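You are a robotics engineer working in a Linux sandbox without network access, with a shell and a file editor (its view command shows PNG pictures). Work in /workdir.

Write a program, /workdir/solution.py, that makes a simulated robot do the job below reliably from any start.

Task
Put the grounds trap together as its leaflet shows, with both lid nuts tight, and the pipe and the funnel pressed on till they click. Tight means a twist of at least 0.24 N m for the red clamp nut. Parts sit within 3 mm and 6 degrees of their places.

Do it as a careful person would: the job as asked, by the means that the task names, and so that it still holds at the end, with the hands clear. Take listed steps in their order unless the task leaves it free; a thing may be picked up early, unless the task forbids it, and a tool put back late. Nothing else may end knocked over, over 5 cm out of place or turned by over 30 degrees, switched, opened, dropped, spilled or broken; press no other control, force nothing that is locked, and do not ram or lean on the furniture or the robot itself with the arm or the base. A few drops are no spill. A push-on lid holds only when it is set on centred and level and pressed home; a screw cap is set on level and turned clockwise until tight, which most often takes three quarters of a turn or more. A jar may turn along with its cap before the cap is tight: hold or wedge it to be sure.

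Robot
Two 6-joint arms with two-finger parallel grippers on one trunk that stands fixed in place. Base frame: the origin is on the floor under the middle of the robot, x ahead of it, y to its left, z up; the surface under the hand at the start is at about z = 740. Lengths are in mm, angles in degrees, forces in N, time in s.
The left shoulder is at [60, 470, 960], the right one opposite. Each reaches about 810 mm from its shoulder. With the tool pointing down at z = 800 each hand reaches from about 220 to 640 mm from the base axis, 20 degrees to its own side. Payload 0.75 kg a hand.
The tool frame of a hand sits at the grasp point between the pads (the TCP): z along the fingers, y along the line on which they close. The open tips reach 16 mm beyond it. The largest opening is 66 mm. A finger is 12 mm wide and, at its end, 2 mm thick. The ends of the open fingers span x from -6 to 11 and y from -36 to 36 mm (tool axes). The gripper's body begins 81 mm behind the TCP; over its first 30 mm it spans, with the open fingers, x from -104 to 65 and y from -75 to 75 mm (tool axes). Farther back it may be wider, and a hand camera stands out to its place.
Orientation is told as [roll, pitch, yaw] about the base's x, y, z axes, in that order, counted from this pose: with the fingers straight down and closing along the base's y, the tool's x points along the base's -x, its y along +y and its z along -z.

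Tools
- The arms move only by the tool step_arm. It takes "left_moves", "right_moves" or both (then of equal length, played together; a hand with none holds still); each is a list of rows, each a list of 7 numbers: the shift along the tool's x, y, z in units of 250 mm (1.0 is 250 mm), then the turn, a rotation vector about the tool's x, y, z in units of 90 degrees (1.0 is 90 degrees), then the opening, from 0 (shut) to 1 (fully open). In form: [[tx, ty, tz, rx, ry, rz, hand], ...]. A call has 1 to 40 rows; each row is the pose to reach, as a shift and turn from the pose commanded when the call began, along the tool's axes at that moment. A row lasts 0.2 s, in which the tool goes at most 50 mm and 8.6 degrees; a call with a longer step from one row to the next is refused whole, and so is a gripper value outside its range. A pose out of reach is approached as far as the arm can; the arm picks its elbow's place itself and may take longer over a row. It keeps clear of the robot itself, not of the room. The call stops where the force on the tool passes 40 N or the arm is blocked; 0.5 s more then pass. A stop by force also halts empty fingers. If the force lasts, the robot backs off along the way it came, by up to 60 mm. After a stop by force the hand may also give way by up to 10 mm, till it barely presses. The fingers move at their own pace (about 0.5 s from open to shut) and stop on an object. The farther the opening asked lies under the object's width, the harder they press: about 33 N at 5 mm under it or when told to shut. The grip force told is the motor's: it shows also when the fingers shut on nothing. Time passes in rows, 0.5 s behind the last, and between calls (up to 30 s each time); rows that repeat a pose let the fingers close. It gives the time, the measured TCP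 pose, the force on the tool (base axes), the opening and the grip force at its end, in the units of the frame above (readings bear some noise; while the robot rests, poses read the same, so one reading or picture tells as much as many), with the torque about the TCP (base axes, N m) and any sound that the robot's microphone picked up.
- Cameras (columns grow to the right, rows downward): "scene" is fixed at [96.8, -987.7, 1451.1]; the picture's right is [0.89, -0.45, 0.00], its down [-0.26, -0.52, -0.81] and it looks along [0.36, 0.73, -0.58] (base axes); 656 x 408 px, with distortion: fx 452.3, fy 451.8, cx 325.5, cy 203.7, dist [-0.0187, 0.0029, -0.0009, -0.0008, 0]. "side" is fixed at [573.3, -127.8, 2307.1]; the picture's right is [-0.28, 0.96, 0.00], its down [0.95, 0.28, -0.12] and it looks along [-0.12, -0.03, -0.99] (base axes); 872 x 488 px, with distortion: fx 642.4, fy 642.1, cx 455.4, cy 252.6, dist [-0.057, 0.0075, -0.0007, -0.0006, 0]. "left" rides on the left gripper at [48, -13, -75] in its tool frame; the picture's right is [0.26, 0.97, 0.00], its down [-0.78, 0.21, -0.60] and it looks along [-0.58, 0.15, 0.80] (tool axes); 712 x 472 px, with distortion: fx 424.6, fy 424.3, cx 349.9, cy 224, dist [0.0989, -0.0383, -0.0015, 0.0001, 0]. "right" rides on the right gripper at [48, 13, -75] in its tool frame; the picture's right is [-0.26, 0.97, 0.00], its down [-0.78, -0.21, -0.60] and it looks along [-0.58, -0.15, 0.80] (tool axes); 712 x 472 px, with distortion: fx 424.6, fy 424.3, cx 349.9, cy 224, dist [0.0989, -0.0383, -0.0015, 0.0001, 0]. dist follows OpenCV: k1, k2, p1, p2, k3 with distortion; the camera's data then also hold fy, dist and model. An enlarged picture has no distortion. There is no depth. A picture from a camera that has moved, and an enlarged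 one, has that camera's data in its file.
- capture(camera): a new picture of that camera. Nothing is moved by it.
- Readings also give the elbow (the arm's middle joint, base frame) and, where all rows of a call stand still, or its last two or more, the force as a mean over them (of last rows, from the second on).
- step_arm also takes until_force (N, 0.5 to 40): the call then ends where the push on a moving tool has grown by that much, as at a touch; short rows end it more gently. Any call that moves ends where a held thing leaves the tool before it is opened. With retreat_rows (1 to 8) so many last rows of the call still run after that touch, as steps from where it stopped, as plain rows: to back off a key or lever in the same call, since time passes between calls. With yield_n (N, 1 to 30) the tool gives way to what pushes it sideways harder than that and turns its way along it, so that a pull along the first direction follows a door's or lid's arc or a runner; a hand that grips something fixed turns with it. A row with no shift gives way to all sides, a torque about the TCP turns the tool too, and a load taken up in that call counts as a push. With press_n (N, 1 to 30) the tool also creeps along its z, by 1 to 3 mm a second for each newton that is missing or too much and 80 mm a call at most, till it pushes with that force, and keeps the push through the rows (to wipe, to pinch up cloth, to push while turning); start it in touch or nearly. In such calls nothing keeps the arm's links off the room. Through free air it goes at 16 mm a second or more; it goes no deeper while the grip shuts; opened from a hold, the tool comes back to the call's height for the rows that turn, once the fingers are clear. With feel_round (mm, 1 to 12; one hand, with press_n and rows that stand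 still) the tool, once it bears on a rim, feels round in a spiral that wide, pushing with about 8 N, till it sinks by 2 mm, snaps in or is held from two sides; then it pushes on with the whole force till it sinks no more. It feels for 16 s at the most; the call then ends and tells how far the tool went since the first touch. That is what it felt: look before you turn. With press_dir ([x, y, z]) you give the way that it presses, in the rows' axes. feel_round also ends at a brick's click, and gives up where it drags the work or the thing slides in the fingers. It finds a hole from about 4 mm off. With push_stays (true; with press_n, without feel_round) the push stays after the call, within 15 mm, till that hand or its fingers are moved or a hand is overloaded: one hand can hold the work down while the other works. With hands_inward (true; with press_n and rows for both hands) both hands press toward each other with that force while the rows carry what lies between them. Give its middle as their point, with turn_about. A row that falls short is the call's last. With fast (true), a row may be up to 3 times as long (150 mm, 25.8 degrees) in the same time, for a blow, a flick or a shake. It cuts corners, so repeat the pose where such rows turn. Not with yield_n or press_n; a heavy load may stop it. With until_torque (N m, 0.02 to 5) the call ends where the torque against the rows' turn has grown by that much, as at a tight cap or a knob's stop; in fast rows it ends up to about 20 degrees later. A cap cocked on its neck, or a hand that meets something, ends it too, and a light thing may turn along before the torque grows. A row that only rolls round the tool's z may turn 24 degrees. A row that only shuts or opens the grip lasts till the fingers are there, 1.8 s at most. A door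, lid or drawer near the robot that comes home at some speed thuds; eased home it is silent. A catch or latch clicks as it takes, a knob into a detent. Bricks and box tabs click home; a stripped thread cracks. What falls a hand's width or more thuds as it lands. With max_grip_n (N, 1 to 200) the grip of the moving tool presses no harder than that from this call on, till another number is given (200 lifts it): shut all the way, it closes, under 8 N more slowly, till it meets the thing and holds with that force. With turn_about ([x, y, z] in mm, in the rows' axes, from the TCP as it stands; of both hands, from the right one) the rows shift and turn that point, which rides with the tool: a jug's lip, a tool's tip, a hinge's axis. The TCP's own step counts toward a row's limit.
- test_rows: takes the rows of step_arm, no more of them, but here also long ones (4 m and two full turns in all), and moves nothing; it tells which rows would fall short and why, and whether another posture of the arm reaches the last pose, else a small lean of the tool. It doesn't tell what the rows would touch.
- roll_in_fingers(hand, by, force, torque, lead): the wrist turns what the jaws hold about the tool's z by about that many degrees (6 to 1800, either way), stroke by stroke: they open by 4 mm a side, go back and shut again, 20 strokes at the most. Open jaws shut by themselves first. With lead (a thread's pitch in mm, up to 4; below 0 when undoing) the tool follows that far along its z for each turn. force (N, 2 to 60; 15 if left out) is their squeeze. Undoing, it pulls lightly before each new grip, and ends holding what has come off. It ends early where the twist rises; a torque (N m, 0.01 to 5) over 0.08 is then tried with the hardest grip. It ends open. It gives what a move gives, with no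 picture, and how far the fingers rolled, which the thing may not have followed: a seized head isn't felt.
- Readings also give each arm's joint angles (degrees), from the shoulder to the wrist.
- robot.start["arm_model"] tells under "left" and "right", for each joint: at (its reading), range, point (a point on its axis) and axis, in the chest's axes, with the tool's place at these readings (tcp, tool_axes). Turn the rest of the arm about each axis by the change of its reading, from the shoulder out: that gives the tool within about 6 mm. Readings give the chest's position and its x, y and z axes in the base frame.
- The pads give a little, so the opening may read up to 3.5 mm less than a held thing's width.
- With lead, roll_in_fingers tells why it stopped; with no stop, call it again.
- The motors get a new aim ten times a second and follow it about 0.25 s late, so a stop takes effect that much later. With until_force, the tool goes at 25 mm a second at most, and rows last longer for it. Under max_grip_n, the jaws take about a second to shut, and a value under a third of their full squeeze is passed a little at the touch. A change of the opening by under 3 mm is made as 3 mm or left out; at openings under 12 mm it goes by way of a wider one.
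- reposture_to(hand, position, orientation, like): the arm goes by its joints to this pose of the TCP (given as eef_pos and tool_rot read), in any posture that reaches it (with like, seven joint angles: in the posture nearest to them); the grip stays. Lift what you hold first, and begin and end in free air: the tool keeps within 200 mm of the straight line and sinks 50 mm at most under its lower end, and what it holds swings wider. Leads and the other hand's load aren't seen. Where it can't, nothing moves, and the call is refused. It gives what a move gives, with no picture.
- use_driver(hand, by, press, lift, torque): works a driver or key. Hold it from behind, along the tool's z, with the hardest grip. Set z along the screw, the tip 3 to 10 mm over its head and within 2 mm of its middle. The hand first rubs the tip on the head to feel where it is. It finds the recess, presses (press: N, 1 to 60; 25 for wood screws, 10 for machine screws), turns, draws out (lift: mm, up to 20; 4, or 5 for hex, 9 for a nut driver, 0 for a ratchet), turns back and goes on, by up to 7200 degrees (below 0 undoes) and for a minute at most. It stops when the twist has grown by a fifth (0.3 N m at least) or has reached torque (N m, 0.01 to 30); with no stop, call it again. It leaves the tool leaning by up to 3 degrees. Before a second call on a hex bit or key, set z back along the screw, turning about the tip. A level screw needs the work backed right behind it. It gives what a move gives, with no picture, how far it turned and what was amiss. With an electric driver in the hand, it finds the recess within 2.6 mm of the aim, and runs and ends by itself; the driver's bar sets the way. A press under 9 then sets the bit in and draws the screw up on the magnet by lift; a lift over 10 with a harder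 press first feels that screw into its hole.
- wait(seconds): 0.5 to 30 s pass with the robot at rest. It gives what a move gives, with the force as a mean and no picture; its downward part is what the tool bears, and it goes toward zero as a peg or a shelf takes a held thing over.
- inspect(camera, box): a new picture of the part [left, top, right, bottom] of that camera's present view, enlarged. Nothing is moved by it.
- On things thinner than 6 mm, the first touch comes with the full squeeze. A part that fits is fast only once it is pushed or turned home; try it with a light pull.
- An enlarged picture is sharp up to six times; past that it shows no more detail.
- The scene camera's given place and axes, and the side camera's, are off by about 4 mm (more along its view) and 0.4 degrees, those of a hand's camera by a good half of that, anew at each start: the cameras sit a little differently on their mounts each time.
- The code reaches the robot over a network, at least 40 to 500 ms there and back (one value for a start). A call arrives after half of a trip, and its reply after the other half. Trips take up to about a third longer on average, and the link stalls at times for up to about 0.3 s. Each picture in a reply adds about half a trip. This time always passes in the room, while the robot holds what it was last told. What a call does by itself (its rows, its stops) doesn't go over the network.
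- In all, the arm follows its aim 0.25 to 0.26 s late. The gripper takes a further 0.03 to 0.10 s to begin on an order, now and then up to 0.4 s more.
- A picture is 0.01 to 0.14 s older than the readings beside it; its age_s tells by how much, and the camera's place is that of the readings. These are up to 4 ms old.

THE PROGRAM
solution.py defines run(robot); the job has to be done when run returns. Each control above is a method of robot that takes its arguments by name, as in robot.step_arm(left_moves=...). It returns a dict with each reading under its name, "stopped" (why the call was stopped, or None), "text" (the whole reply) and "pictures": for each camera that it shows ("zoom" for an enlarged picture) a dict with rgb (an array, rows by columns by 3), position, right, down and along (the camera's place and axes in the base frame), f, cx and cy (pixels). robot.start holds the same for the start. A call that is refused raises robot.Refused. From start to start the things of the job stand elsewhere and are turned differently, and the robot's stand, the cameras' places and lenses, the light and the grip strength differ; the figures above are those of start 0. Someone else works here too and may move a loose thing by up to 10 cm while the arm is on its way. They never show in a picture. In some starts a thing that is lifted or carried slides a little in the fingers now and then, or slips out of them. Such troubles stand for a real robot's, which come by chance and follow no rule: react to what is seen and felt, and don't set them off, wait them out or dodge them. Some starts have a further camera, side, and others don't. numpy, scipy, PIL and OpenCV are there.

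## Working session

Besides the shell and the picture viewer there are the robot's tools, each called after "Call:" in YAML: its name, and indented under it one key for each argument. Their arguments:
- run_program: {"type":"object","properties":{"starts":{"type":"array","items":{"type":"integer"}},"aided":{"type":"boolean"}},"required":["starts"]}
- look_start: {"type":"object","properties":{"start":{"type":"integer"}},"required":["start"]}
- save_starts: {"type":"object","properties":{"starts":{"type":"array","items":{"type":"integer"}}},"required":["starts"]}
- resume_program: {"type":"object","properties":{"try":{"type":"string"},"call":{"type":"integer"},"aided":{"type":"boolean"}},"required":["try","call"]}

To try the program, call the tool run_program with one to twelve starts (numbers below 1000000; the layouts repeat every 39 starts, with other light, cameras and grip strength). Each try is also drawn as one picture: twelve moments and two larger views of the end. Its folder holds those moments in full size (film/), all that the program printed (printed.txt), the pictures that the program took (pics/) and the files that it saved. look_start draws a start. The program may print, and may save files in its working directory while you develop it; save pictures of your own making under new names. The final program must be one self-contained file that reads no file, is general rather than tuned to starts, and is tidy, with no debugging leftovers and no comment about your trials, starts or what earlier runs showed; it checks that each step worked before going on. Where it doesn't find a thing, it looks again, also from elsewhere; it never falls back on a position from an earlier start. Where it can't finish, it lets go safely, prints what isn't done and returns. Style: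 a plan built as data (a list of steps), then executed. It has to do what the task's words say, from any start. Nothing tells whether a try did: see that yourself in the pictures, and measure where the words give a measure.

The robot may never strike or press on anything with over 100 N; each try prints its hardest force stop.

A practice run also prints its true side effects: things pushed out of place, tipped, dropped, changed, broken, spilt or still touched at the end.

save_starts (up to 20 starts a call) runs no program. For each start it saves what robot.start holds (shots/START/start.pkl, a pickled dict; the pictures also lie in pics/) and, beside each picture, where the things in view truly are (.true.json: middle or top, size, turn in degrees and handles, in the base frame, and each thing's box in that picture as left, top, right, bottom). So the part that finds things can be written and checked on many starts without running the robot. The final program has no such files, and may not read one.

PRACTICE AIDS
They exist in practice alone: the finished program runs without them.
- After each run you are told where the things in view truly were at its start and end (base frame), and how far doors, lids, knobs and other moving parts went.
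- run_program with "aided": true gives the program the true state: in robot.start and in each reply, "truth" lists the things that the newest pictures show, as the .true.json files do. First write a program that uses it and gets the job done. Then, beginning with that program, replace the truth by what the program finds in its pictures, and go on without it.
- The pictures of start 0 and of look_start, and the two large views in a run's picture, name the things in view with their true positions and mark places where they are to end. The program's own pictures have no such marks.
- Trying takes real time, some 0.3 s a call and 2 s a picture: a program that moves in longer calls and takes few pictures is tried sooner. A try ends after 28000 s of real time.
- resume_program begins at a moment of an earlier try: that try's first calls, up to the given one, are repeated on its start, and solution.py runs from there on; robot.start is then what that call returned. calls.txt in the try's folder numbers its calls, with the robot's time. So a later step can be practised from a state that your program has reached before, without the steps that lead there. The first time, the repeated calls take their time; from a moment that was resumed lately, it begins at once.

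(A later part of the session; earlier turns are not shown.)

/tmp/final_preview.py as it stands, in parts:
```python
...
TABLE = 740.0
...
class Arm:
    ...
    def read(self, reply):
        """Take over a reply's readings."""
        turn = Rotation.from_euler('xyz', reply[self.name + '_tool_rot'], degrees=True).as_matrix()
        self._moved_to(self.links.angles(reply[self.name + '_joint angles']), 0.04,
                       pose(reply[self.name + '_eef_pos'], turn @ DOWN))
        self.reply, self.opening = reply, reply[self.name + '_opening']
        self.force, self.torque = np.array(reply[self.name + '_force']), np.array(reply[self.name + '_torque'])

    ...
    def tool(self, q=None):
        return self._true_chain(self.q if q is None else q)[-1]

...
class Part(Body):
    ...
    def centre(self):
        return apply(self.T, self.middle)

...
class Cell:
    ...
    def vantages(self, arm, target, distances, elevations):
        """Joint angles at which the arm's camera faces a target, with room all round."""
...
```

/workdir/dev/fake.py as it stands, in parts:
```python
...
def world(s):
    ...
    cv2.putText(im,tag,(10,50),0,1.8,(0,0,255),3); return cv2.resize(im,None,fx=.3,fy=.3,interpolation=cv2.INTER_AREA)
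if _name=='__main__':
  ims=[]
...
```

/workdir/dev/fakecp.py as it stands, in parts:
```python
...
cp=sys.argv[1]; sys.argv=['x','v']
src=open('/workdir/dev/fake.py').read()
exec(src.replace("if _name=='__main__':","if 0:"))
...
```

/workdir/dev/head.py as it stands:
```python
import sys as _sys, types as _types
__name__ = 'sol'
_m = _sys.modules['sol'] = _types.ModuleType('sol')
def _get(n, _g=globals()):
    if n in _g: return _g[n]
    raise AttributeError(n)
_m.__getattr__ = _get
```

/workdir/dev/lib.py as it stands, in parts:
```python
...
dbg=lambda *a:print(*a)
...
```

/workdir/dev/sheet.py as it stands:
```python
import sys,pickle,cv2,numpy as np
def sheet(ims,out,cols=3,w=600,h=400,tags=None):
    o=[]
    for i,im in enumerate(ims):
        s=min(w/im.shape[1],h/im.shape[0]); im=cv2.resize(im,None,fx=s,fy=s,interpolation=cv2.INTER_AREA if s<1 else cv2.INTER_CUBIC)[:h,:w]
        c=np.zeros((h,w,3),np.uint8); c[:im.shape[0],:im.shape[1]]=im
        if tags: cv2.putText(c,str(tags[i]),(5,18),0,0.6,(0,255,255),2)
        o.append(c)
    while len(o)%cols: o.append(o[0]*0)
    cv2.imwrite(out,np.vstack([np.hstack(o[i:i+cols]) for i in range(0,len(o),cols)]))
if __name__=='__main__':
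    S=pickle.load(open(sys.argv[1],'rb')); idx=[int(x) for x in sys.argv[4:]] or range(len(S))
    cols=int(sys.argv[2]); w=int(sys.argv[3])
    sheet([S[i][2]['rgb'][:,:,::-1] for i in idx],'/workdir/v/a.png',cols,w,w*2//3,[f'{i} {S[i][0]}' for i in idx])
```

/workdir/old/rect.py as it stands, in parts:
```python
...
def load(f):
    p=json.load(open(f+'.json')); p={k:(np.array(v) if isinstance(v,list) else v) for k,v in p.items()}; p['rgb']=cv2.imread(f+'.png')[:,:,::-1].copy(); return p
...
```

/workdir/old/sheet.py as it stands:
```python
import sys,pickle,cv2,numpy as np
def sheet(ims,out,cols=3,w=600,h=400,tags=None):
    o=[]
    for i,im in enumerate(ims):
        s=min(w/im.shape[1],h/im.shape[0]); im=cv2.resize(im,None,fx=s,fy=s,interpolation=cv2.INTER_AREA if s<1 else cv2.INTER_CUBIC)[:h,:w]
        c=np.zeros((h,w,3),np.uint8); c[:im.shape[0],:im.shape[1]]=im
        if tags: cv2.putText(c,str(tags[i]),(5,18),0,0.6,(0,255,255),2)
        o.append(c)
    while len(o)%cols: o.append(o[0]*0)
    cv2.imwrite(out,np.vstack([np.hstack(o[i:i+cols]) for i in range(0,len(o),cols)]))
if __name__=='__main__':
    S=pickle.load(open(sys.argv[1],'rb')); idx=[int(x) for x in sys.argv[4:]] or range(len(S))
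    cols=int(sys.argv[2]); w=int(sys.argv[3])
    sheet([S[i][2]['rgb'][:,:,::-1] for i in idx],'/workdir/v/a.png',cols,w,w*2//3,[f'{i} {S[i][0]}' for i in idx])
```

```bash
cd /workdir; for s in 12 13 2; do echo seed $s $(wc -l < /tmp/fakeall_$s.txt); cut -c1-190 /tmp/fakeall_$s.txt | awk '{ if ($2!="ok" || $NF>32) print }'; done; for s in 53 47; do echo == $s; cut -c1-150 runs/037_start$s/dbg.txt | head -24; done; echo == 60; cut -c1-230 runs/037_start60/dbg.txt | sed -n '/first nut.) t=/,$p' | grep -v -e '  try ' -e straddle
```

```text
seed 12 39
seed 13 0
seed 2
== 53
[0] == checkpoint step (<function find_tank at 0x7fdf57da4900>, None) t=0 pics 0
[6]   try tank [ 390. -120.] 0 match 0.00 seen 3027
[6]   try tank [ 384. -108.] 171 match 0.00 seen 2970
[6]   try tank [ 450. -222.] -86 match 0.00 seen 2620
[6]   try tank [390. -84.] 171 match 0.00 seen 2921
[9]   try tank [576. 240.] 171 match 0.71 seen 2454
[9]   try tank [540. 246.] -10 match 0.48 seen 2685
[9]   try tank [528. 252.] -6 match 0.00 seen 2647
[9]   try tank [582. 252.] -174 match 0.00 seen 2436
[9]   try tank [579.1 260.9] 170 match 0.71 seen 2454
[9]   try tank [579.1 260.9] -10 match 0.47 seen 2431
[9] == checkpoint step (<function calibrate at 0x7fdf57da49a0>, None) t=31 pics 2
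[12] look 0.4s tank 0.66(2903) d2.8/0.5
[15] look 0.2s tank 0.64(3159) d1.0/0.1
[18] look 0.3s tank 0.68(2882) d0.4/0.1
[20] TROUBLE Missing('the tank is not where it was') 
[22]   try tank [582. 258.] 171 match 0.67 seen 2711
[22]   try tank [516. 348.] 99 match 0.00 seen 2917
[22]   try tank [546. 264.] -10 match 0.50 seen 2584
[22]   try tank [534. 270.] -10 match 0.50 seen 2575
[22]   try tank [581.  261.6] 170 match 0.66 seen 2711
[22]   try tank [581.  261.6] -10 match 0.51 seen 2584
[25] look 0.3s tank 0.64(2923) d0.2/0.1
[28] look 0.1s tank 0.63(3152) d0.1/0.0
== 47
[0] == checkpoint step (<function find_tank at 0x7f26af708900>, None) t=0 pics 0
[6]   try tank [ 474. -120.] -94 match 0.00 seen 2905
[6]   try tank [ 480. -186.] 95 match 0.00 seen 3178
[6]   try tank [ 432. -108.] 84 match 0.00 seen 2542
[6]   try tank [ 474. -204.] -86 match 0.00 seen 2916
[9]   try tank [612. 288.] 175 match 0.71 seen 1975
[9]   try tank [582. 288.] 0 match 0.00 seen 2465
[9]   try tank [534. 288.] 175 match 0.45 seen 2026
[9]   try tank [558. 348.] -97 match 0.00 seen 2217
[9]   try tank [603.9 298.3] 175 match 0.71 seen 1974
[9]   try tank [603.9 298.3] -5 match 0.00 seen 2000
[9] == checkpoint step (<function calibrate at 0x7f26af7089a0>, None) t=33 pics 2
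[12] look 0.4s tank 0.65(2958) d0.8/0.1
[15] look 0.3s tank 0.59(2664) d0.2/0.1
[17] look 0.3s tank 0.66(2329) d0.4/0.0
[18] TROUBLE Missing('the tank is not where it was') 
[20]   try tank [606. 300.] 175 match 0.66 seen 2797
[20]   try tank [576. 300.] -6 match 0.49 seen 2692
[20]   try tank [534. 372.] -94 match 0.00 seen 3129
[20]   try tank [528. 306.] 175 match 0.66 seen 2797
[20]   try tank [602.6 296.2] 174 match 0.66 seen 2797
[20]   try tank [602.6 296.2] -6 match 0.47 seen 2615
[23] look 0.3s tank 0.61(2946) d0.2/0.0
[26] look 0.3s tank 0.58(2727) d0.1/0.0
== 60
[269] == checkpoint step (<function screw_on at 0x7f6547909620>, 'first nut') t=780 pics 63
[272] look 0.1s first  0.64(192) d1.5/0.0
[278] grasp first nut left 0 22 miss [ 0.8 -0.   0.3 -0.1 -0.2  0.2] open 32.8 cost 12.2
[279] == checkpoint holding first nut t=805 pics 64
[285] look 0.7s tank 0.74(268),0.68(320) d0.1/0.0 | lid 0.66(385),0.73(485) d0.7/0.1 | first  0.70(133),0.65(96) d1.4/1.0
[285] lined up change 0.9 miss [2.8 0.8 8.7] [ 0.5 -0.9  0.3] doubt [0.25, 0.34, 0.28, 0.49, 0.54, 0.64]
[288] look 0.2s tank 0.76(238),0.69(313) d0.1/0.0 | lid 0.64(281),0.76(357) d0.1/0.0 | first  0.70(134),0.70(103) d0.2/0.1
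[288] lined up change 0.1 miss [1.9 2.  0.1] [ 0.  -0.3  0.2] doubt [0.2, 0.26, 0.22, 0.35, 0.46, 0.63]
[290] aimed [ 0.2 -0.1  0.2  0.6  0.2  0.1]
[291] lowered first nut [-0.3 -1.1  7.4 -0.1 -0.2  0. ] F [ 0.6 -0.1  7.9] TRUE [-502.8   13.8    8. ] yaw 82.0 tilt 0.0 TRUE [155.3   0.3 150. ] yaw 59.0 tilt 0.0
[293] look 0.6s tank 0.73(262),0.63(248) d0.1/0.0 | lid 0.71(166),0.76(268) d0.1/0.0 | first  0.70(134),0.73(109) d0.2/0.7
[293] nut seen [ 0.  -0.8  7.2]
[294] first turn -146 165 [-1.2 -1.9  5.4] F [-1.2  3.2  0.6] [-0.16, 0.28, 0.04] [] TRUE [-502.8   13.8    8. ] yaw 82.0 tilt 0.0 TRUE [155.3   0.3 149. ] yaw 107.0 tilt 0.0
[295] == checkpoint nut on stud t=844 pics 70
[301] stroke t859 165 33.3 F [ 1.1 -1.9 -0.9] [-0.03, 0.04, 0.04] [] TRUE [-502.8   13.8    8. ] yaw 82.0 tilt 0.0 TRUE [155.3   0.3 148. ] yaw 136.0 tilt 0.0
[303] stroke t869 165 33.5 F [ 0.2 -1.8  0.1] [0.09, 0.09, 0.02] [] TRUE [-502.8   13.8    8. ] yaw 82.0 tilt 0.0 TRUE [155.3   0.3 147. ] yaw 167.0 tilt 0.0
[305] stroke t878 164 33.5 F [ 1.3 -2.1 -0.9] [-0.05, 0.03, 0.06] [] TRUE [-502.8   13.8    8. ] yaw 82.0 tilt 0.0 TRUE [155.3   0.3 146. ] yaw -161.0 tilt 0.0
[307] stroke t888 164 33.4 F [ 0.8  1.1 -0.2] [-0.14, 0.01, 0.06] [] TRUE [-502.8   13.8    8. ] yaw 82.0 tilt 0.0 TRUE [155.3   0.3 145. ] yaw -130.0 tilt 0.0
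[309] stroke t898 165 33.5 F [ 0.  -1.3 -0.2] [-0.09, -0.05, 0.04] [] TRUE [-502.8   13.8    8. ] yaw 82.0 tilt 0.0 TRUE [155.3   0.3 144. ] yaw -97.0 tilt 0.0
[311] stroke t908 119 25.6 F [1.2 0.1 1.8] [-0.01, -0.02, 0.0] ['stopped in row 16 (left hand): the torque grew by the amount asked; the commanded pose is now the measured one'] TRUE [-502.7    8.1    8. ] yaw 83.0 tilt 0.0 TRUE [
[311] TROUBLE Missing('the first nut is not on its stud') 
[317] look 0.6s tank 0.00(48),0.00(349) d0.2/0.0 | lid 0.00(235),0.00(649) d0.2/0.0 | first  0.68(190),0.58(167) d6.0/0.1
[326] stroke t942 -159 32.9 F [-0.8  1.1 -0.4] [0.01, -0.04, -0.04] ['stopped in row 3 (right hand): the torque grew by the amount asked; the commanded pose is now the measured one'] TRUE [-502.7    8.1    8. ] yaw 83.0 tilt 0.0 T
[333] stroke t955 -160 31.8 F [-0.1  1.1  0.5] [-0.22, -0.12, 0.03] ['stopped in row 8 (right hand): the torque grew by the amount asked; the commanded pose is now the measured one'] TRUE [-502.7    8.1    8. ] yaw 83.0 tilt 0.0 T
[339] look 0.3s tank 0.00(0),0.00(14) d0.8/0.0 | lid 0.00(0),0.00(208) d0.7/0.0 | first  0.00(0),0.61(188) d4.2/0.1
[339] confirm first nut [-0.3  3.5  0.3] [-0.1 -0.   0. ] TRUE [-502.7    8.1    8. ] yaw 83.0 tilt 0.0 TRUE [155.8   1.1 143. ] yaw 47.0 tilt 0.0
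[339] == checkpoint step (<function screw_on at 0x7f6547909620>, 'second nut') t=962 pics 74
[341] look 0.2s second 0.67(195) d1.3/0.0
[345] grasp second nut left 0 9 miss [ 0.7  0.1  0.5  0.2 -0.2  0. ] open 32.1 cost 9.1
[346] == checkpoint holding second nut t=980 pics 75
[352] look 0.9s tank 0.00(0),0.00(39) d0.7/0.5 | lid 0.88(90),0.66(382) d0.7/0.5 | second 0.73(132),0.62(118) d1.0/0.4
[352] lined up change 0.8 miss [-0.8  0.1  2.1] [0.1 0.3 0.5] doubt [0.26, 0.38, 0.36, 0.52, 0.53, 0.65]
[354] look 0.3s tank 0.00(0),0.00(36) d0.2/0.1 | lid 0.85(76),0.70(368) d0.2/0.1 | second 0.72(133),0.62(125) d0.1/0.2
[354] lined up change 0.1 miss [-0.8  0.1  2.2] [0.1 0.4 0.6] doubt [0.2, 0.29, 0.27, 0.38, 0.45, 0.64]
[356] aimed [ 0.8 -0.4  0.6  0.7  0.9  0.6]
[357] lowered second nut [ 0.5 -1.9  7.6  0.6  1.1  0.4] F [-2.9  1.2  5. ] TRUE [-155.8   -1.1  150. ] yaw -168.0 tilt 0.0 TRUE [155.8   1.1 143. ] yaw 47.0 tilt 0.0
[359] look 0.5s tank 0.00(27),0.00(10) d0.1/0.1 | lid 0.78(66),0.78(297) d0.1/0.1 | second 0.72(133),0.59(120) d0.1/0.1
[359] nut seen [ 0.1 -0.9  7.2]
[360] first turn -141 165 [ 0.2 -2.4  6.2] F [-3.7  3.6 12.3] [0.1, -0.02, 0.05] [] TRUE [-155.8   -1.1  149. ] yaw -112.0 tilt 0.0 TRUE [155.8   1.1 143. ] yaw 47.0 tilt 0.0
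[362] == checkpoint nut on stud t=1016 pics 81
[367] stroke t1030 165 32.5 F [ 2.3 -3.   0.3] [-0.02, -0.07, 0.06] [] TRUE [-155.8   -1.1  148. ] yaw -79.0 tilt 0.0 TRUE [155.8   1.1 143. ] yaw 47.0 tilt 0.0
[369] stroke t1040 164 32.5 F [-0.1 -1.5 -1.6] [-0.04, -0.04, 0.06] [] TRUE [-155.8   -1.1  147. ] yaw -49.0 tilt 0.0 TRUE [155.8   1.1 143. ] yaw 47.0 tilt 0.0
[371] stroke t1049 165 32.5 F [-1.7 -0.8 -0.8] [-0.05, -0.08, 0.04] [] TRUE [-155.8   -1.1  146. ] yaw -19.0 tilt 0.0 TRUE [155.8   1.1 143. ] yaw 47.0 tilt 0.0
[373] stroke t1059 164 32.5 F [ 1.6 -0.4  0. ] [-0.07, -0.01, 0.06] [] TRUE [-155.8   -1.1  145. ] yaw 12.0 tilt 0.0 TRUE [155.8   1.1 143. ] yaw 47.0 tilt 0.0
[375] stroke t1069 164 32.5 F [-0.7 -0.1 -1.4] [-0.1, -0.11, 0.06] [] TRUE [-155.8   -1.1  144. ] yaw 42.0 tilt 0.0 TRUE [155.8   1.1 143. ] yaw 47.0 tilt 0.0
[377] stroke t1078 53 32.8 F [-4.2  5.9  0.5] [0.08, 0.02, -0.02] ['stopped in row 13 (left hand): the torque grew by the amount asked; the commanded pose is now the measured one'] TRUE [-155.8   -1.1  143. ] yaw -174.0 tilt 0.0 T
[381] stroke t1089 -158 31.8 F [2.1 0.  1.2] [0.01, 0.17, -0.01] ['stopped in row 10 (left hand): the torque grew by the amount asked; the commanded pose is now the measured one'] TRUE [-155.8   -1.1  143. ] yaw -177.0 tilt 0.0 TR
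[387] look 0.3s tank 0.00(37),0.52(57) d0.3/0.0 | lid 0.82(254),0.71(474) d0.2/0.1 | second 0.67(191),0.60(171) d1.0/0.2
[387] confirm second nut [-1.1 -0.  -0.1] [0.1 0.  0. ] TRUE [-155.8   -1.1  143. ] yaw -177.0 tilt 0.0 TRUE [155.8   1.1 143. ] yaw 47.0 tilt 0.0
[387] == checkpoint step (<function press_on at 0x7f6547909440>, 'funnel') t=1096 pics 83
[389] look 0.2s funnel 0.98(301) d0.9/0.0
[393] grasp funnel left 0 9 miss [ 0.3 -0.5  0.6  0.1 -0.2  0.2] open 53.4 cost 3.2
[394] == checkpoint holding funnel t=1113 pics 84
[400] look 0.7s tank 0.00(7),0.49(111) d0.5/0.1 | lid 0.60(292),0.66(555) d0.5/0.1 | funnel 0.74(301),0.73(332) d0.7/0.3
[400] lined up change 0.6 miss [0.2 0.1 4.1] [-0.2  0.3  0.4] doubt [0.22, 0.32, 0.26, 0.2, 0.22, 0.64]
[403] look 0.4s tank 0.00(7),0.49(105) d0.0/0.0 | lid 0.55(312),0.65(515) d0.0/0.0 | funnel 0.75(290),0.68(349) d0.1/0.1
[403] lined up change 0.0 miss [0.4 0.8 0.7] [-0.1 -0.1  0.1] doubt [0.17, 0.25, 0.21, 0.14, 0.16, 0.64]
[405] aimed [ 0.7 -0.3  0.4  0.5  0.6  0.1]
[406] lowered funnel [ 0.6 -0.8  2.1  0.3  0.5  0.2] F [-0.6 -1.4  2. ] TRUE [-86.9  -1.6 161. ] yaw -44.0 tilt 1.0
[413] pushed in grip False TRUE [-85.9  -1.4 161. ] yaw -44.0 tilt 1.0
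[420] tips [ 0.7  0.9  0.5  0.2 -0.1 -0.1] [1.6 1.3 4.6] 39.0
[429] pushed False [ 1.8  3.5 -0.2  1.  -0.3 -0.1] [0.3 0.  6.6] 38.5
[432] pressed False TRUE [-85.9  -1.4 161. ] yaw -35.0 tilt 0.0
[432] TROUBLE Trouble('the funnel did not click') 
[436] look 0.1s funnel 0.88(312) d1.1/0.1
[439] grasp funnel left 0 10 miss [ 0.5 -0.   0.3  0.2  0.  -0.1] open 54.5 cost 3.6
[440] == checkpoint holding funnel t=1202 pics 89
[446] look 1.0s tank 0.00(5),0.53(110) d0.1/0.1 | lid 0.61(295),0.68(551) d0.1/0.1 | funnel 0.78(301),0.72(340) d1.1/0.2
[446] lined up change 1.0 miss [0.6 0.8 4.4] [-0.  -0.   0.2] doubt [0.21, 0.32, 0.25, 0.2, 0.2, 0.64]
[449] look 0.4s tank 0.00(7),0.53(110) d0.1/0.0 | lid 0.57(286),0.69(504) d0.1/0.0 | funnel 0.79(296),0.74(354) d0.0/0.0
[449] lined up change 0.0 miss [-1.   2.3 -0.7] [-0.   0.  -0.2] doubt [0.16, 0.25, 0.2, 0.14, 0.15, 0.64]
[454] aimed [ 1.  -1.3  0.2 -0.1  0.1 -0.5]
[455] lowered funnel [ 0.7 -0.9  1.8 -0.  -0.  -0.1] F [ 0.1 -1.1  1.8] TRUE [-86.9  -1.6 161. ] yaw 174.0 tilt 0.0
[462] pushed in grip False TRUE [-85.9  -1.4 161. ] yaw 175.0 tilt 0.0
[468] tips [-1.8  1.2  1.2 -0.   0.1 -0.1] [-0.9  0.9  2.2] 39.0
[477] pushed False [-2.6  3.2  1.   0.6  0.6  0.3] [-0.3  0.   7.9] 39.0
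[480] pressed False TRUE [-85.9  -1.4 161. ] yaw 169.0 tilt 0.0
[480] TROUBLE Trouble('the funnel did not click') 
[484] look 0.3s funnel 0.90(311) d0.9/0.1
[487] grasp funnel left 0 10 miss [-0.1 -0.1  0.6  0.1 -0.   0.1] open 53.4 cost 3.6
[488] == checkpoint holding funnel t=1301 pics 94
[494] look 0.7s tank 0.00(5),0.51(110) d0.1/0.0 | lid 0.58(307),0.69(550) d0.1/0.0 | funnel 0.77(291),0.74(329) d1.2/0.6
[494] lined up change 1.1 miss [0.5 0.1 5. ] [-0.3  0.4 -0. ] doubt [0.22, 0.33, 0.25, 0.2, 0.21, 0.64]
[497] look 0.2s tank 0.00(7),0.50(104) d0.0/0.0 | lid 0.56(301),0.71(513) d0.0/0.0 | funnel 0.79(285),0.69(359) d0.1/0.0
[497] lined up change 0.0 miss [0.1 1.4 0.1] [-0.1  0.  -0.1] doubt [0.17, 0.26, 0.21, 0.15, 0.15, 0.64]
[500] aimed [ 0.7 -0.8  0.3  0.3  0.4 -0.3]
[501] lowered funnel [ 0.3 -0.8  1.9  0.1  0.3  0.1] F [-0.2 -1.2  0.9] TRUE [-86.9  -1.6 161. ] yaw 18.0 tilt 0.0
[508] pushed in grip True TRUE [-85.9  -1.4 160. ] yaw 17.0 tilt 0.0
[512] pressed True TRUE [-85.9  -1.4 160. ] yaw 17.0 tilt 0.0
[512] == checkpoint step (<function withdraw at 0x7f65479096c0>, None) t=1353 pics 98
[514] END t=1362 pics 98 cpu 164bash: /tmp/fakeall_2.txt: No such file or directory
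cut: /tmp/fakeall_2.txt: No such file or directory
```

```bash
cd /workdir && cat > dev/lt.py <<'E'
# lt.py RUNDIR a b side [thing]  : call log with truth
exec(open('/workdir/dev/lib.py').read())
d,a,b,side=sys.argv[1],int(sys.argv[2]),int(sys.argv[3]),sys.argv[4]; names=sys.argv[5:]
log,_=pickle.load(open(f'/workdir/runs/{d}/log.pkl','rb'))
for n,name,kw,r in log:
    if a<=n<=b and side+'_eef_pos' in r:
        rows=kw.get(side+'_moves')
        tr=[(t['centre'],t['yaw'],t.get('tilt')) for t in r.get('truth') or [] if any(x in t['name'] for x in names)]
        print(n,name[:6],len(rows) if rows else '', (np.array(rows[-1])*([250]*3+[90]*3+[66])).round(1).tolist() if rows else '',r[side+'_eef_pos'],r[side+'_opening'],'F',r[side+'_force'],(r['stopped'] or '')[:18],r.get('heard') or '',*tr)
E
timeout 100 python3 dev/lt.py 037_start60 406 430 left funnel | cut -c1-200; timeout 100 python3 dev/lt.py 037_start60 455 478 left funnel | cut -c1-200;  timeout 100 python3 dev/lt.py 037_start60 501 509 left funnel | cut -c1-200; timeout 100 python3 dev/lt.py 037_start60 300 314 left 'trap tank' | cut -c1-200; grep -h straddle runs/037_start60/dbg.txt | head -8
```

```text
406 step_a 21 [-4.0, -0.5, 33.9, -0.6, -1.3, -0.0, 0.0] [317.1, 232.3, 926.9] 53.4 F [-0.6, -1.4, 2.0] stopped in row 16   ([319.0, 232.0, 901.0], -147.0, 1)
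407 step_a 2 [-1.5, 0.8, 10.1, -0.2, -0.4, -0.0, 0.0] [316.9, 232.4, 926.5] 53.4 F [1.5, -1.7, 16.4]   ([319.0, 232.0, 901.0], -147.0, 0)
408 step_a 2 [1.8, -0.4, -2.9, 0.2, 0.6, 0.0, 0.0] [316.9, 232.3, 926.5] 53.4 F [0.5, -1.3, 13.2]   ([319.0, 232.0, 901.0], -147.0, 0)
409 step_a 2 [-0.2, 0.4, 1.4, -0.1, -0.2, 0.0, 0.0] [317.0, 232.2, 926.5] 53.4 F [0.7, -0.6, 14.5]   ([319.0, 232.0, 901.0], -147.0, 0)
410 step_a 2 [-1.1, 0.2, 2.9, -0.2, -0.5, -0.0, 0.0] [317.2, 232.0, 926.4] 53.4 F [1.2, 0.1, 17.2]   ([319.0, 231.0, 901.0], -147.0, 0)
411 step_a 2 [-1.2, -0.3, 2.5, -0.1, -0.4, -0.0, 0.0] [317.6, 231.6, 926.0] 53.4 F [1.5, -1.6, 19.8]   ([319.0, 231.0, 901.0], -147.0, 1)
412 step_a 2 [0.1, -0.0, 0.9, -0.0, -0.1, -0.0, 0.0] [317.6, 231.6, 925.8] 53.4 F [0.7, -1.3, 20.3]   ([319.0, 231.0, 901.0], -147.0, 1)
413 step_a 1 [5.1, -1.5, -15.5, 1.7, 3.1, -0.0, 0.0] [317.5, 231.5, 926.4] 53.4 F [-0.3, -1.9, 5.7]   ([319.0, 231.0, 901.0], -147.0, 1)
414 step_a 1 [0.1, 0.1, -0.7, 0.1, 0.4, -0.0, 0.0] [317.4, 231.5, 926.4] 53.4 F [-0.9, -0.1, 6.4]   ([319.0, 231.0, 901.0], -147.0, 1)
415 step_a 2 [0.0, 0.0, 0.0, 0.0, 0.0, 0.0, 66.0] [318.5, 230.7, 926.2] 66.0 F [1.7, -2.5, 0.1]   ([319.0, 232.0, 901.0], -146.0, 0)
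416 step_a 8 [2.9, 2.6, -52.7, 0.6, 1.6, 0.6, 66.0] [316.7, 232.4, 970.2] 66.0 F [0.7, -0.4, -3.1]   ([319.0, 232.0, 901.0], -146.0, 0)
417 repost   [317.0, 232.1, 970.6] 66.0 F [0.6, -1.0, 0.4]   ([319.0, 232.0, 901.0], -146.0, 0)
418 step_a 2 [0.0, 0.0, 0.0, 0.0, 0.0, 0.0, 39.0] [317.0, 232.1, 970.6] 39.0 F [0.8, -1.2, -0.1]   ([319.0, 232.0, 901.0], -146.0, 0)
419 step_a 5 [-11.5, -1.3, 23.8, 0.2, 0.0, -0.3, 39.0] [313.9, 241.9, 945.9] 39.0 F [0.1, 0.7, 0.2]   ([319.0, 232.0, 901.0], -146.0, 0)
420 step_a 16 [-3.4, 0.9, 28.7, -0.4, -1.1, -0.3, 39.0] [313.9, 243.0, 941.4] 39.0 F [1.6, 1.3, 4.6] stopped in row 5 (  ([319.0, 232.0, 902.0], -146.0, 2)
421 step_a 2 [-4.6, -1.4, 9.3, -0.1, -1.4, 0.0, 39.0] [314.1, 245.1, 941.1] 38.9 F [0.8, 0.4, 7.6]   ([319.0, 233.0, 902.0], -146.0, 4)
422 step_a 2 [-1.3, -0.2, 2.3, -0.1, -0.4, -0.0, 39.0] [314.1, 245.8, 940.5] 38.8 F [-0.7, 0.7, 11.7]   ([319.0, 233.0, 902.0], -146.0, 5)
423 step_a 2 [-1.4, 0.4, 2.5, -0.2, -0.5, -0.0, 39.0] [314.1, 245.9, 940.3] 38.8 F [0.8, -0.2, 15.3]   ([319.0, 233.0, 902.0], -146.0, 5)
424 step_a 2 [-1.1, 0.1, 2.5, -0.2, -0.4, -0.0, 39.0] [314.1, 246.0, 940.2] 38.8 F [1.9, -3.2, 19.3]   ([319.0, 233.0, 902.0], -146.0, 5)
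425 step_a 2 [0.0, 0.6, 2.1, -0.2, -0.2, 0.0, 39.0] [314.4, 246.0, 940.0] 38.6 F [1.9, -1.5, 22.3]   ([319.0, 233.0, 902.0], -146.0, 5)
426 step_a 2 [-0.9, 0.1, 2.7, -0.2, -0.4, -0.0, 39.0] [314.7, 245.8, 939.8] 38.6 F [0.3, -1.0, 23.0]   ([319.0, 233.0, 902.0], -146.0, 5)
427 step_a 2 [-1.7, 0.9, 4.2, -0.3, -0.7, 0.0, 39.0] [314.7, 245.8, 939.7] 38.6 F [1.0, -3.3, 28.6]   ([319.0, 233.0, 902.0], -146.0, 5)
428 step_a 2 [0.4, 1.0, 1.5, -0.2, -0.1, 0.1, 39.0] [314.9, 245.8, 939.6] 38.5 F [0.3, -0.3, 28.9]   ([319.0, 233.0, 902.0], -146.0, 5)
429 step_a 1 [7.1, -4.1, -26.2, 2.3, 3.6, 0.0, 39.0] [314.9, 245.6, 940.6] 38.5 F [0.3, 0.0, 6.6]   ([319.0, 233.0, 902.0], -147.0, 5)
430 step_a 2 [0.0, 0.0, 0.0, 0.0, 0.0, 0.0, 32.0] [315.2, 246.5, 941.2] 32.7 F [0.4, 1.6, 1.7]   ([318.0, 233.0, 902.0], -142.0, 3)
455 step_a 21 [-4.5, -1.0, 33.0, -0.5, -1.8, -0.9, 0.0] [317.2, 233.1, 925.7] 54.3 F [0.1, -1.1, 1.8] stopped in row 18   ([319.0, 232.0, 901.0], 71.0, 0)
456 step_a 2 [-2.5, 0.3, 10.0, 0.1, -0.6, -0.2, 0.0] [317.1, 233.3, 925.4] 54.3 F [1.0, -0.8, 12.5]   ([319.0, 232.0, 901.0], 71.0, 0)
457 step_a 2 [0.5, -0.2, -0.5, 0.1, 0.1, -0.0, 0.0] [317.1, 233.3, 925.4] 54.3 F [-1.5, -0.7, 13.1]   ([319.0, 232.0, 901.0], 71.0, 0)
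458 step_a 2 [-0.5, 1.2, 1.8, -0.2, -0.3, 0.0, 0.0] [317.3, 233.2, 925.3] 54.3 F [0.1, -1.0, 16.0]   ([319.0, 232.0, 901.0], 71.0, 0)
459 step_a 2 [-0.6, 0.6, 2.1, -0.2, -0.3, 0.0, 0.0] [317.3, 233.1, 925.2] 54.3 F [1.2, -0.2, 19.4]   ([319.0, 232.0, 901.0], 71.0, 0)
460 step_a 2 [-0.6, -0.4, 1.3, -0.0, -0.2, -0.0, 0.0] [317.4, 233.0, 925.2] 54.3 F [-0.4, 0.0, 19.3]   ([319.0, 231.0, 901.0], 71.0, 0)
461 step_a 2 [-0.7, 0.4, 1.6, -0.1, -0.3, 0.0, 0.0] [317.1, 232.7, 925.3] 54.3 F [0.3, -0.8, 20.3]   ([319.0, 231.0, 901.0], 71.0, 0)
462 step_a 1 [6.1, -2.5, -17.5, 1.7, 2.7, 0.1, 0.0] [317.0, 232.4, 925.5] 54.3 F [-1.1, 0.1, 4.8]   ([319.0, 231.0, 901.0], 72.0, 0)
463 step_a 2 [0.0, 0.0, 0.0, 0.0, 0.0, 0.0, 66.0] [317.1, 232.2, 925.7] 66.0 F [0.2, 0.1, -1.3]   ([319.0, 231.0, 901.0], 72.0, 0)
464 step_a 8 [2.4, 3.5, -53.5, 0.5, 1.1, 0.3, 66.0] [316.6, 232.0, 970.1] 66.0 F [1.0, -1.1, -2.4]   ([319.0, 231.0, 901.0], 72.0, 0)
465 repost   [317.0, 231.7, 970.6] 66.0 F [0.9, -0.5, 0.4]   ([319.0, 231.0, 901.0], 72.0, 0)
466 step_a 2 [0.0, 0.0, 0.0, 0.0, 0.0, 0.0, 39.0] [317.0, 231.7, 970.6] 39.0 F [0.8, -0.6, 0.1]   ([319.0, 231.0, 901.0], 72.0, 0)
467 step_a 5 [-11.0, -1.9, 23.7, 0.3, 0.1, -0.3, 39.0] [313.0, 241.8, 945.9] 39.0 F [-0.3, 0.6, -0.7]   ([319.0, 231.0, 901.0], 72.0, 0)
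468 step_a 16 [-3.1, -1.0, 28.6, -0.3, -1.2, -0.5, 39.0] [311.5, 242.9, 942.5] 39.0 F [-0.9, 0.9, 2.2] stopped in row 5 (  ([318.0, 231.0, 901.0], 72.0, 1)
469 step_a 2 [-5.5, 1.7, 10.0, -0.7, -1.6, -0.1, 39.0] [310.5, 244.2, 942.7] 39.0 F [0.9, 0.5, 8.2]   ([318.0, 232.0, 902.0], 72.0, 3)
470 step_a 2 [-1.1, -0.4, 2.0, -0.1, -0.4, -0.0, 39.0] [310.5, 245.0, 941.5] 39.0 F [-0.2, 0.1, 13.1]   ([318.0, 233.0, 901.0], 72.0, 4)
471 step_a 2 [-0.7, 0.3, 1.6, -0.1, -0.3, -0.0, 39.0] [310.4, 245.0, 941.4] 39.0 F [0.7, -0.5, 15.5]   ([318.0, 232.0, 901.0], 72.0, 4)
472 step_a 2 [-0.9, 0.2, 2.3, -0.1, -0.4, -0.0, 39.0] [310.4, 245.0, 941.4] 39.0 F [1.8, -0.6, 19.6]   ([318.0, 232.0, 901.0], 72.0, 4)
473 step_a 2 [-0.8, -0.3, 2.1, -0.1, -0.3, -0.0, 39.0] [310.5, 245.0, 941.4] 39.0 F [0.6, -1.5, 25.6]   ([318.0, 232.0, 901.0], 72.0, 4)
474 step_a 2 [0.0, 0.4, 1.1, -0.1, -0.1, 0.0, 39.0] [310.6, 244.9, 941.4] 39.0 F [-0.5, -0.3, 24.8]   ([318.0, 232.0, 901.0], 72.0, 3)
475 step_a 2 [-1.6, 0.9, 3.9, -0.3, -0.7, 0.0, 39.0] [310.5, 245.0, 941.3] 39.0 F [0.3, -1.3, 32.8]   ([318.0, 232.0, 901.0], 72.0, 3)
476 step_a 2 [0.7, 0.3, -0.6, 0.0, 0.2, 0.0, 39.0] [310.5, 244.9, 941.3] 39.0 F [-0.2, -0.1, 29.1]   ([318.0, 232.0, 901.0], 72.0, 3)
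477 step_a 1 [6.0, -1.8, -22.8, 1.5, 3.2, -0.2, 39.0] [310.5, 244.8, 942.3] 39.0 F [-0.3, 0.0, 7.9]   ([318.0, 233.0, 902.0], 72.0, 3)
478 step_a 2 [0.0, 0.0, 0.0, 0.0, 0.0, 0.0, 32.0] [309.7, 244.6, 942.6] 32.1 F [-0.8, -0.4, 2.3]   ([319.0, 232.0, 902.0], 67.0, 1)
501 step_a 21 [-4.2, -0.5, 33.6, -0.5, -1.4, -0.8, 0.0] [316.8, 233.2, 926.0] 53.4 F [-0.2, -1.2, 0.9] stopped in row 18   ([319.0, 232.0, 901.0], -85.0, 0)
502 step_a 2 [-2.4, 0.8, 10.4, -0.2, -0.4, -0.1, 0.0] [317.2, 232.8, 925.5] 53.4 F [1.1, -1.7, 17.2]   ([319.0, 231.0, 901.0], -85.0, 1)
503 step_a 2 [2.0, -0.3, -3.2, 0.2, 0.6, 0.0, 0.0] [317.3, 232.5, 925.8] 53.4 F [1.1, -0.6, 14.0]   ([319.0, 231.0, 901.0], -85.0, 0)
504 step_a 2 [-0.3, -0.2, 0.9, -0.0, -0.1, -0.0, 0.0] [317.4, 232.5, 925.8] 53.4 F [0.5, -0.6, 14.2]   ([319.0, 231.0, 901.0], -85.0, 0)
505 step_a 2 [-1.3, 0.4, 3.1, -0.2, -0.5, -0.0, 0.0] [317.4, 232.4, 925.8] 53.4 F [-0.3, -0.3, 16.4]   ([319.0, 231.0, 901.0], -85.0, 0)
506 step_a 2 [-1.3, 0.6, 3.1, -0.2, -0.5, 0.0, 0.0] [317.4, 232.4, 925.6] 53.4 F [-0.8, 1.2, 18.2]   ([319.0, 231.0, 901.0], -85.0, 0)
507 step_a 2 [-1.5, 0.2, 2.3, -0.2, -0.5, -0.0, 0.0] [316.5, 233.4, 922.1] 52.2 F [2.8, -3.6, 10.0]  snap ([319.0, 231.0, 900.0], -85.0, 0)
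508 step_a 1 [5.9, -2.2, -14.6, 1.3, 3.3, -0.4, 0.0] [316.3, 233.2, 921.6] 51.7 F [0.9, -0.3, 6.1]   ([319.0, 231.0, 900.0], -86.0, 0)
509 step_a 1 [0.1, 0.3, 0.5, -0.1, 0.0, -0.2, 0.0] [316.3, 233.2, 921.6] 51.6 F [0.7, 0.4, 7.1]   ([319.0, 231.0, 900.0], -86.0, 0)
300 step_a 4 [-0.1, 1.0, -0.3, 0.0, 0.0, 0.1, 49.0] [272.6, -2.3, 896.0] 48.8 F [0.4, -1.1, -1.2]   ([304.0, 146.0, 813.0], -102.0, 0)
301 step_a 16 [0.0, 0.0, 0.0, -0.0, 0.0, 332.0, 0.0] [272.6, -2.1, 895.8] 33.3 F [1.1, -1.9, -0.9]   ([304.0, 146.0, 813.0], -102.0, 0)
302 step_a 16 [0.0, 0.0, 0.0, 0.0, -0.0, -331.3, 49.0] [271.8, -1.4, 896.3] 49.3 F [-0.6, 3.2, -0.7]   ([304.0, 146.0, 813.0], -102.0, 0)
303 step_a 16 [0.0, 0.0, 0.0, -0.0, 0.0, 330.4, 0.0] [272.7, -2.0, 896.7] 33.5 F [0.2, -1.8, 0.1]   ([304.0, 146.0, 813.0], -102.0, 0)
304 step_a 16 [0.0, 0.0, 0.0, 0.0, -0.0, -330.6, 49.0] [272.5, -2.0, 897.1] 49.5 F [0.5, 0.1, -0.7]   ([304.0, 146.0, 813.0], -102.0, 0)
305 step_a 16 [0.0, 0.0, 0.0, 0.0, 0.0, 330.5, 0.0] [272.7, -2.0, 897.0] 33.5 F [1.3, -2.1, -0.9]   ([304.0, 146.0, 813.0], -102.0, 0)
306 step_a 16 [0.0, 0.0, 0.0, 0.0, -0.0, -330.1, 49.0] [272.4, -0.7, 896.2] 48.5 F [-1.3, 0.4, -1.7]   ([304.0, 146.0, 813.0], -102.0, 0)
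307 step_a 16 [0.0, 0.0, 0.0, -0.0, 0.0, 330.3, 0.0] [272.1, -1.4, 896.9] 33.4 F [0.8, 1.1, -0.2]   ([304.0, 146.0, 813.0], -102.0, 0)
308 step_a 16 [0.0, 0.0, 0.0, 0.0, -0.0, -330.5, 49.0] [272.3, -1.6, 896.9] 49.4 F [1.0, -2.3, 0.3]   ([304.0, 146.0, 813.0], -102.0, 0)
309 step_a 16 [0.0, 0.0, 0.0, -0.0, 0.0, 330.7, 0.0] [272.4, -1.7, 896.8] 33.5 F [0.0, -1.3, -0.2]   ([304.0, 146.0, 813.0], -102.0, 0)
310 step_a 16 [0.0, 0.0, 0.0, -0.0, -0.0, -330.8, 49.0] [272.2, -1.5, 897.7] 48.5 F [1.1, -1.0, -0.2]   ([304.0, 146.0, 813.0], -102.0, 0)
311 step_a 16 [0.0, 0.0, 0.0, -0.0, 0.0, 330.5, 0.0] [280.6, -2.2, 899.0] 25.6 F [1.2, 0.1, 1.8] stopped in row 16   ([301.0, 147.0, 813.0], -103.0, 0)
312 step_a 2 [0.0, 0.0, 0.0, 0.0, 0.0, 0.0, 41.6] [280.9, -1.6, 898.8] 41.6 F [1.7, -1.8, -0.2]   ([301.0, 147.0, 813.0], -103.0, 0)
313 step_a 11 [-5.9, 2.9, -81.2, -1.4, 0.7, 0.1, 41.6] [278.4, -0.7, 963.2] 41.6 F [-1.0, -1.0, -2.3]   ([301.0, 147.0, 813.0], -103.0, 0)
314 repost   [278.3, -0.2, 963.2] 41.6 F [-0.2, 2.3, -1.1]   ([301.0, 147.0, 813.0], -103.0, 0)
[300] straddle [ 0.2 -0.4  4.4] [-1.7 -0.2 -0.3] [-0.1 -0.4 -1.9  0.   0.1  0. ]
[302] straddle [-0.9  0.4 -1.7] [ 0.2  0.1 -1.7] [-0.9  0.4 -1.7  0.2  0.1 -1.7]
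[304] straddle [-0.2 -0.1 -0.8] [ 0.   0.1 -1.5] [-0.2 -0.1 -0.8  0.   0.1 -1.5]
[306] straddle [-0.2  1.1 -1.7] [ 0.3 -0.  -1.7] [-0.2  1.1 -1.7  0.3 -0.  -1.7]
[308] straddle [-0.4  0.3 -1. ] [ 0.1 -0.1 -1.4] [-0.4  0.3 -1.   0.1 -0.1 -1.4]
[310] straddle [-0.5  0.4 -0.2] [ 0.1  0.1 -1.5] [-0.5  0.4 -0.2  0.1  0.1 -1.5]
[325] straddle [ 1.   1.  30.4] [ 0.6 -0.  -0.1] [ 1.3 -0.3  0.4  0.2  0.1 -0.1]
[332] straddle [-1.6  6.9  3.9] [ 0.9 -0.1 -0. ] [ 1.5 -0.1 -0.2 -0.1 -0.3 -0. ]
```

```bash
cd /workdir && cat > /tmp/r7.py <<'E'
exec(open('/workdir/dev/lib.py').read())
import re
for d in sorted(glob.glob('/workdir/runs/0[23]*')):
    try: log,_=pickle.load(open(d+'/log.pkl','rb')); txt_=open(d+'/dbg.txt').read()
    except Exception: continue
    L={l[0]:l for l in log}
    for m in re.finditer(r'\[(\d+)\] (?:lowered|felt) (standpipe|funnel).*\n\[(\d+)\] pushed in grip (\w+)',txt_):
        a,b=int(m[1]),int(m[3])
        if a not in L: continue
        side='left' if 'left_moves' in L[a+1][2] else 'right'
        print(d[-14:],m[2][:5],m[4],'grip',L[a][3][side+'_grasp_force'],[(round(L[n][3][side+'_force'][2]),round(L[a][3][side+'_eef_pos'][2]-L[n][3][side+'_eef_pos'][2],1)) for n in range(a+1,b)])
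E
timeout 200 python3 /tmp/r7.py; grep -h "^\[.*stroke" runs/03[4-7]*/dbg.txt | awk '{print $5}' | tr '\n' ' '; python3 dev/lk.py 2>&1 | tail -1; cat dev/lk.py | head -20
```

```text
uns/025_start9 stand False grip 32.8 [(-3, -0.1), (3, 0.0), (8, 0.1), (13, 0.5), (24, 0.7), (17, 0.7)]
uns/025_start9 stand True grip 33.3 [(5, 0.0), (13, 0.2), (15, 0.2), (17, 0.3), (19, 0.4), (20, 1.2)]
ns/029_start45 stand True grip 32.9 [(6, 3.4), (9, 3.5), (11, 3.6), (10, 4.5)]
ns/029_start45 funne True grip 32.1 [(-2, -2.1), (4, -0.1), (10, 1.2), (13, 3.0), (14, 9.4)]
uns/034_start6 stand False grip 30.6 [(1, -0.1), (8, -0.1), (12, 0.1), (15, 8.0), (20, 8.0), (21, 8.0)]
uns/034_start6 stand True grip 30.7 [(7, 0.1), (13, 0.1), (11, 0.1), (19, 0.5), (16, 1.2)]
uns/034_start6 funne False grip 31.4 [(-1, -2.1), (3, -2.0), (11, -1.5), (19, -1.5), (18, -1.1), (18, -0.9)]
ns/035_start55 stand True grip 33.4 [(18, 0.7), (14, 0.6), (14, 0.6), (16, 0.6), (21, 0.8), (16, 1.2)]
ns/036_start94 stand False grip 32.5 [(18, 0.7), (14, 0.7), (17, 0.7), (18, 0.8), (18, 0.8), (18, 0.9)]
ns/036_start94 stand True grip 32.3 [(7, 0.0), (12, 0.2), (14, 0.3), (16, 0.4), (19, 0.6), (24, 1.5)]
ns/036_start94 funne False grip 33.0 [(15, 0.2), (14, 0.2), (12, 0.2), (16, 0.2), (20, 0.3), (21, 0.5)]
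ns/037_start43 stand False grip 33.2 [(16, 0.7), (18, 0.7), (17, 0.8), (14, 0.7), (18, 0.6), (20, 0.7)]
ns/037_start43 stand False grip 32.8 [(7, 0.3), (12, 0.7), (13, 0.7), (16, 0.7), (20, 0.8), (17, 1.3)]
ns/037_start43 funne True grip 32.9 [(16, 1.1)]
ns/037_start60 stand True grip 33.1 [(18, 2.1)]
ns/037_start60 funne False grip 33.0 [(16, 0.4), (13, 0.4), (14, 0.4), (17, 0.5), (20, 0.9), (20, 1.1)]
ns/037_start60 funne False grip 32.5 [(12, 0.3), (13, 0.3), (16, 0.4), (19, 0.5), (19, 0.5), (20, 0.4)]
ns/037_start60 funne True grip 32.5 [(17, 0.5), (14, 0.2), (14, 0.2), (16, 0.2), (18, 0.4), (10, 3.9)]
33.0 32.5 32.5 32.5 32.5 33.8 32.0 32.5 32.5 32.5 32.5 32.5 32.0 32.0 32.6 32.4 32.4 32.4 32.4 32.8 32.0 32.6 32.6 32.5 32.5 32.5 33.4 32.6 32.4 32.4 32.4 32.4 32.4 32.4 32.7 31.9 32.7 32.7 32.7 32.9 32.5 33.1 32.2 33.3 33.5 33.5 33.4 33.5 25.6 32.9 31.8 32.5 32.5 32.5 32.5 32.5 32.8 31.8 IndexError: list index out of range
import sys,glob,cv2,numpy as np
# lk.py RUN n1 n2 ... : sheet of look overlays
run=sys.argv[1]; ims=[]
for n in sys.argv[2:]:
    im=cv2.imread(glob.glob(f'/workdir/runs/{run}*/look/{int(n):03d}.jpg')[0])
    for k in range(im.shape[1]//712):
        c=im[:,712*k:712*k+712].copy(); cv2.putText(c,n,(5,20),0,0.7,(0,255,255),2); ims.append(c)
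cols=2 if len(ims)>1 else 1
if len(ims)>4: cols=3; ims=[cv2.resize(i,(534,354),interpolation=cv2.INTER_AREA) for i in ims]
while len(ims)%cols: ims.append(ims[0]*0)
cv2.imwrite('/workdir/v/a.png',np.vstack([np.hstack(ims[i:i+cols]) for i in range(0,len(ims),cols)]))
```

```bash
cd /workdir && pkill -f fakeall; pkill -f dev/fake.py; cat > /tmp/r8.py <<'E'
import sys
sys.argv=['x']
src=open('/workdir/dev/fake.py').read()
exec(src.replace("if _name=='__main__':","if 0:"))
for s in range(39):
    cell=world(s); out=[]
    for p in cell.parts.values(): p.known = p is cell.tank
    cell.fixtures=cell.fixtures[:1]
    for arm in cell.arms.values():
        row=[]
        for D,E in (((300,370),(45,60,75)),((440,510),(35,45,60,75)),((580,650),(35,45,60))):
            o=cell.vantages(arm,cell.tank.centre(),D,E)
            o=[q for q in o if abs(q[3]) < 60 and arm.tool(q)[2, 3] > TABLE + 200]
            row.append(len(o))
        out.append(row)
    print(s,cell.tank.T[:2,3].round(),out)
E
timeout 280 python3 /tmp/r8.py; grep -n -A4 "pushed in grip" runs/037_start43/dbg.txt | cut -c1-150 | head -16
```

```text
0 [ 491. -190.] [[10, 9, 8], [29, 29, 6]]
1 [ 479. -122.] [[13, 13, 9], [27, 29, 10]]
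2 [438.  85.] [[29, 31, 8], [15, 17, 13]]
3 [548. 100.] [[20, 22, 9], [11, 9, 7]]
4 [420. 141.] [[34, 35, 7], [15, 14, 11]]
5 [ 517. -166.] [[9, 8, 6], [25, 27, 8]]
6 [472. -83.] [[17, 15, 10], [25, 31, 10]]
7 [479. -88.] [[16, 15, 10], [25, 30, 12]]
8 [607. 292.] [[21, 27, 10], [0, 0, 2]]
9 [456.  85.] [[26, 31, 11], [16, 17, 11]]
10 [491. 184.] [[29, 30, 6], [10, 9, 7]]
11 [520. 240.] [[31, 32, 8], [5, 6, 3]]
12 [444.  78.] [[27, 31, 11], [14, 17, 13]]
13 [ 474. -121.] [[14, 13, 10], [27, 30, 10]]
14 [579. 255.] [[26, 28, 10], [0, 0, 2]]
15 [433.  92.] [[29, 30, 8], [14, 17, 13]]
16 [478. 276.] [[40, 36, 4], [4, 6, 1]]
17 [443. -53.] [[15, 22, 11], [23, 28, 10]]
18 [ 459. -102.] [[15, 14, 10], [27, 30, 10]]
19 [519. -68.] [[14, 11, 9], [19, 25, 12]]
20 [513. 125.] [[25, 28, 10], [11, 12, 8]]
21 [479. 196.] [[30, 31, 7], [9, 9, 8]]
22 [ 465. -112.] [[13, 13, 10], [27, 31, 9]]
23 [478. 183.] [[31, 32, 8], [9, 10, 8]]
24 [ 539. -112.] [[11, 8, 7], [22, 27, 10]]
25 [469. 168.] [[32, 34, 6], [10, 10, 8]]
26 [ 501. -148.] [[11, 11, 8], [27, 27, 10]]
27 [466. -63.] [[16, 18, 9], [26, 30, 11]]
28 [429.  82.] [[27, 29, 6], [16, 20, 13]]
29 [571. 124.] [[19, 22, 10], [8, 7, 6]]
30 [ 507. -109.] [[12, 11, 8], [24, 27, 10]]
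31 [520.  52.] [[20, 24, 13], [15, 13, 9]]
32 [448. 166.] [[37, 34, 6], [12, 10, 9]]
33 [431. -79.] [[15, 19, 13], [27, 31, 6]]
34 [404. 119.] [[34, 38, 7], [14, 17, 12]]
35 [575. 114.] [[17, 21, 10], [8, 7, 6]]
36 [503. -53.] [[15, 15, 10], [20, 25, 13]]
37 [449. -26.] [[17, 23, 9], [21, 24, 10]]
38 [516.  13.] [[18, 21, 14], [16, 19, 11]]
125:[178] pushed in grip False TRUE [99.1 -0.2 79. ] yaw 164.0 tilt 179.0
126-[189] tips [ 0.9 -2.6 -1.1 -1.2 -0.2  0.3] [ 0.6 -0.9  0.1] 21.8
127-[198] pushed False [ 2.5 -3.  -1.  -3.3  0.4  2.1] [-0.2  0.5 -0.1] 21.8
128-[201] pressed False TRUE [99.2 -0.9 79. ] yaw 165.0 tilt 180.0
129-[201] TROUBLE Trouble('the standpipe did not click') 
--
144:[245] pushed in grip False TRUE [95.3  0.4 82. ] yaw 179.0 tilt 7.0
145-[253] tips [ 0.7 -0.9 -1.5 -0.3 -0.2  0. ] [-0.8 -0.3  4.5] 21.8
146-[257] pushed True [ 1.3 -3.4 -0.6 -1.9 -1.5 -0.6] [ 0.7 -2.1  0.2] 21.8
147-[260] pressed True TRUE [99.2 -0.9 79. ] yaw 172.0 tilt 0.0
148-[260] == checkpoint step (<function set_in at 0x7ffa06ba9300>, 'white baffle') t=630 pics 43
--
277:[526] pushed in grip True TRUE [-84.2  -0.1 160. ] yaw 112.0 tilt 0.0
278-[530] pressed True TRUE [-84.2  -0.1 160. ] yaw 112.0 tilt 0.0
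279-[530] == checkpoint step (<function withdraw at 0x7ffa06ba96c0>, None) t=1182 pics 102
280-[532] END t=1191 pics 102 cpu 173
```

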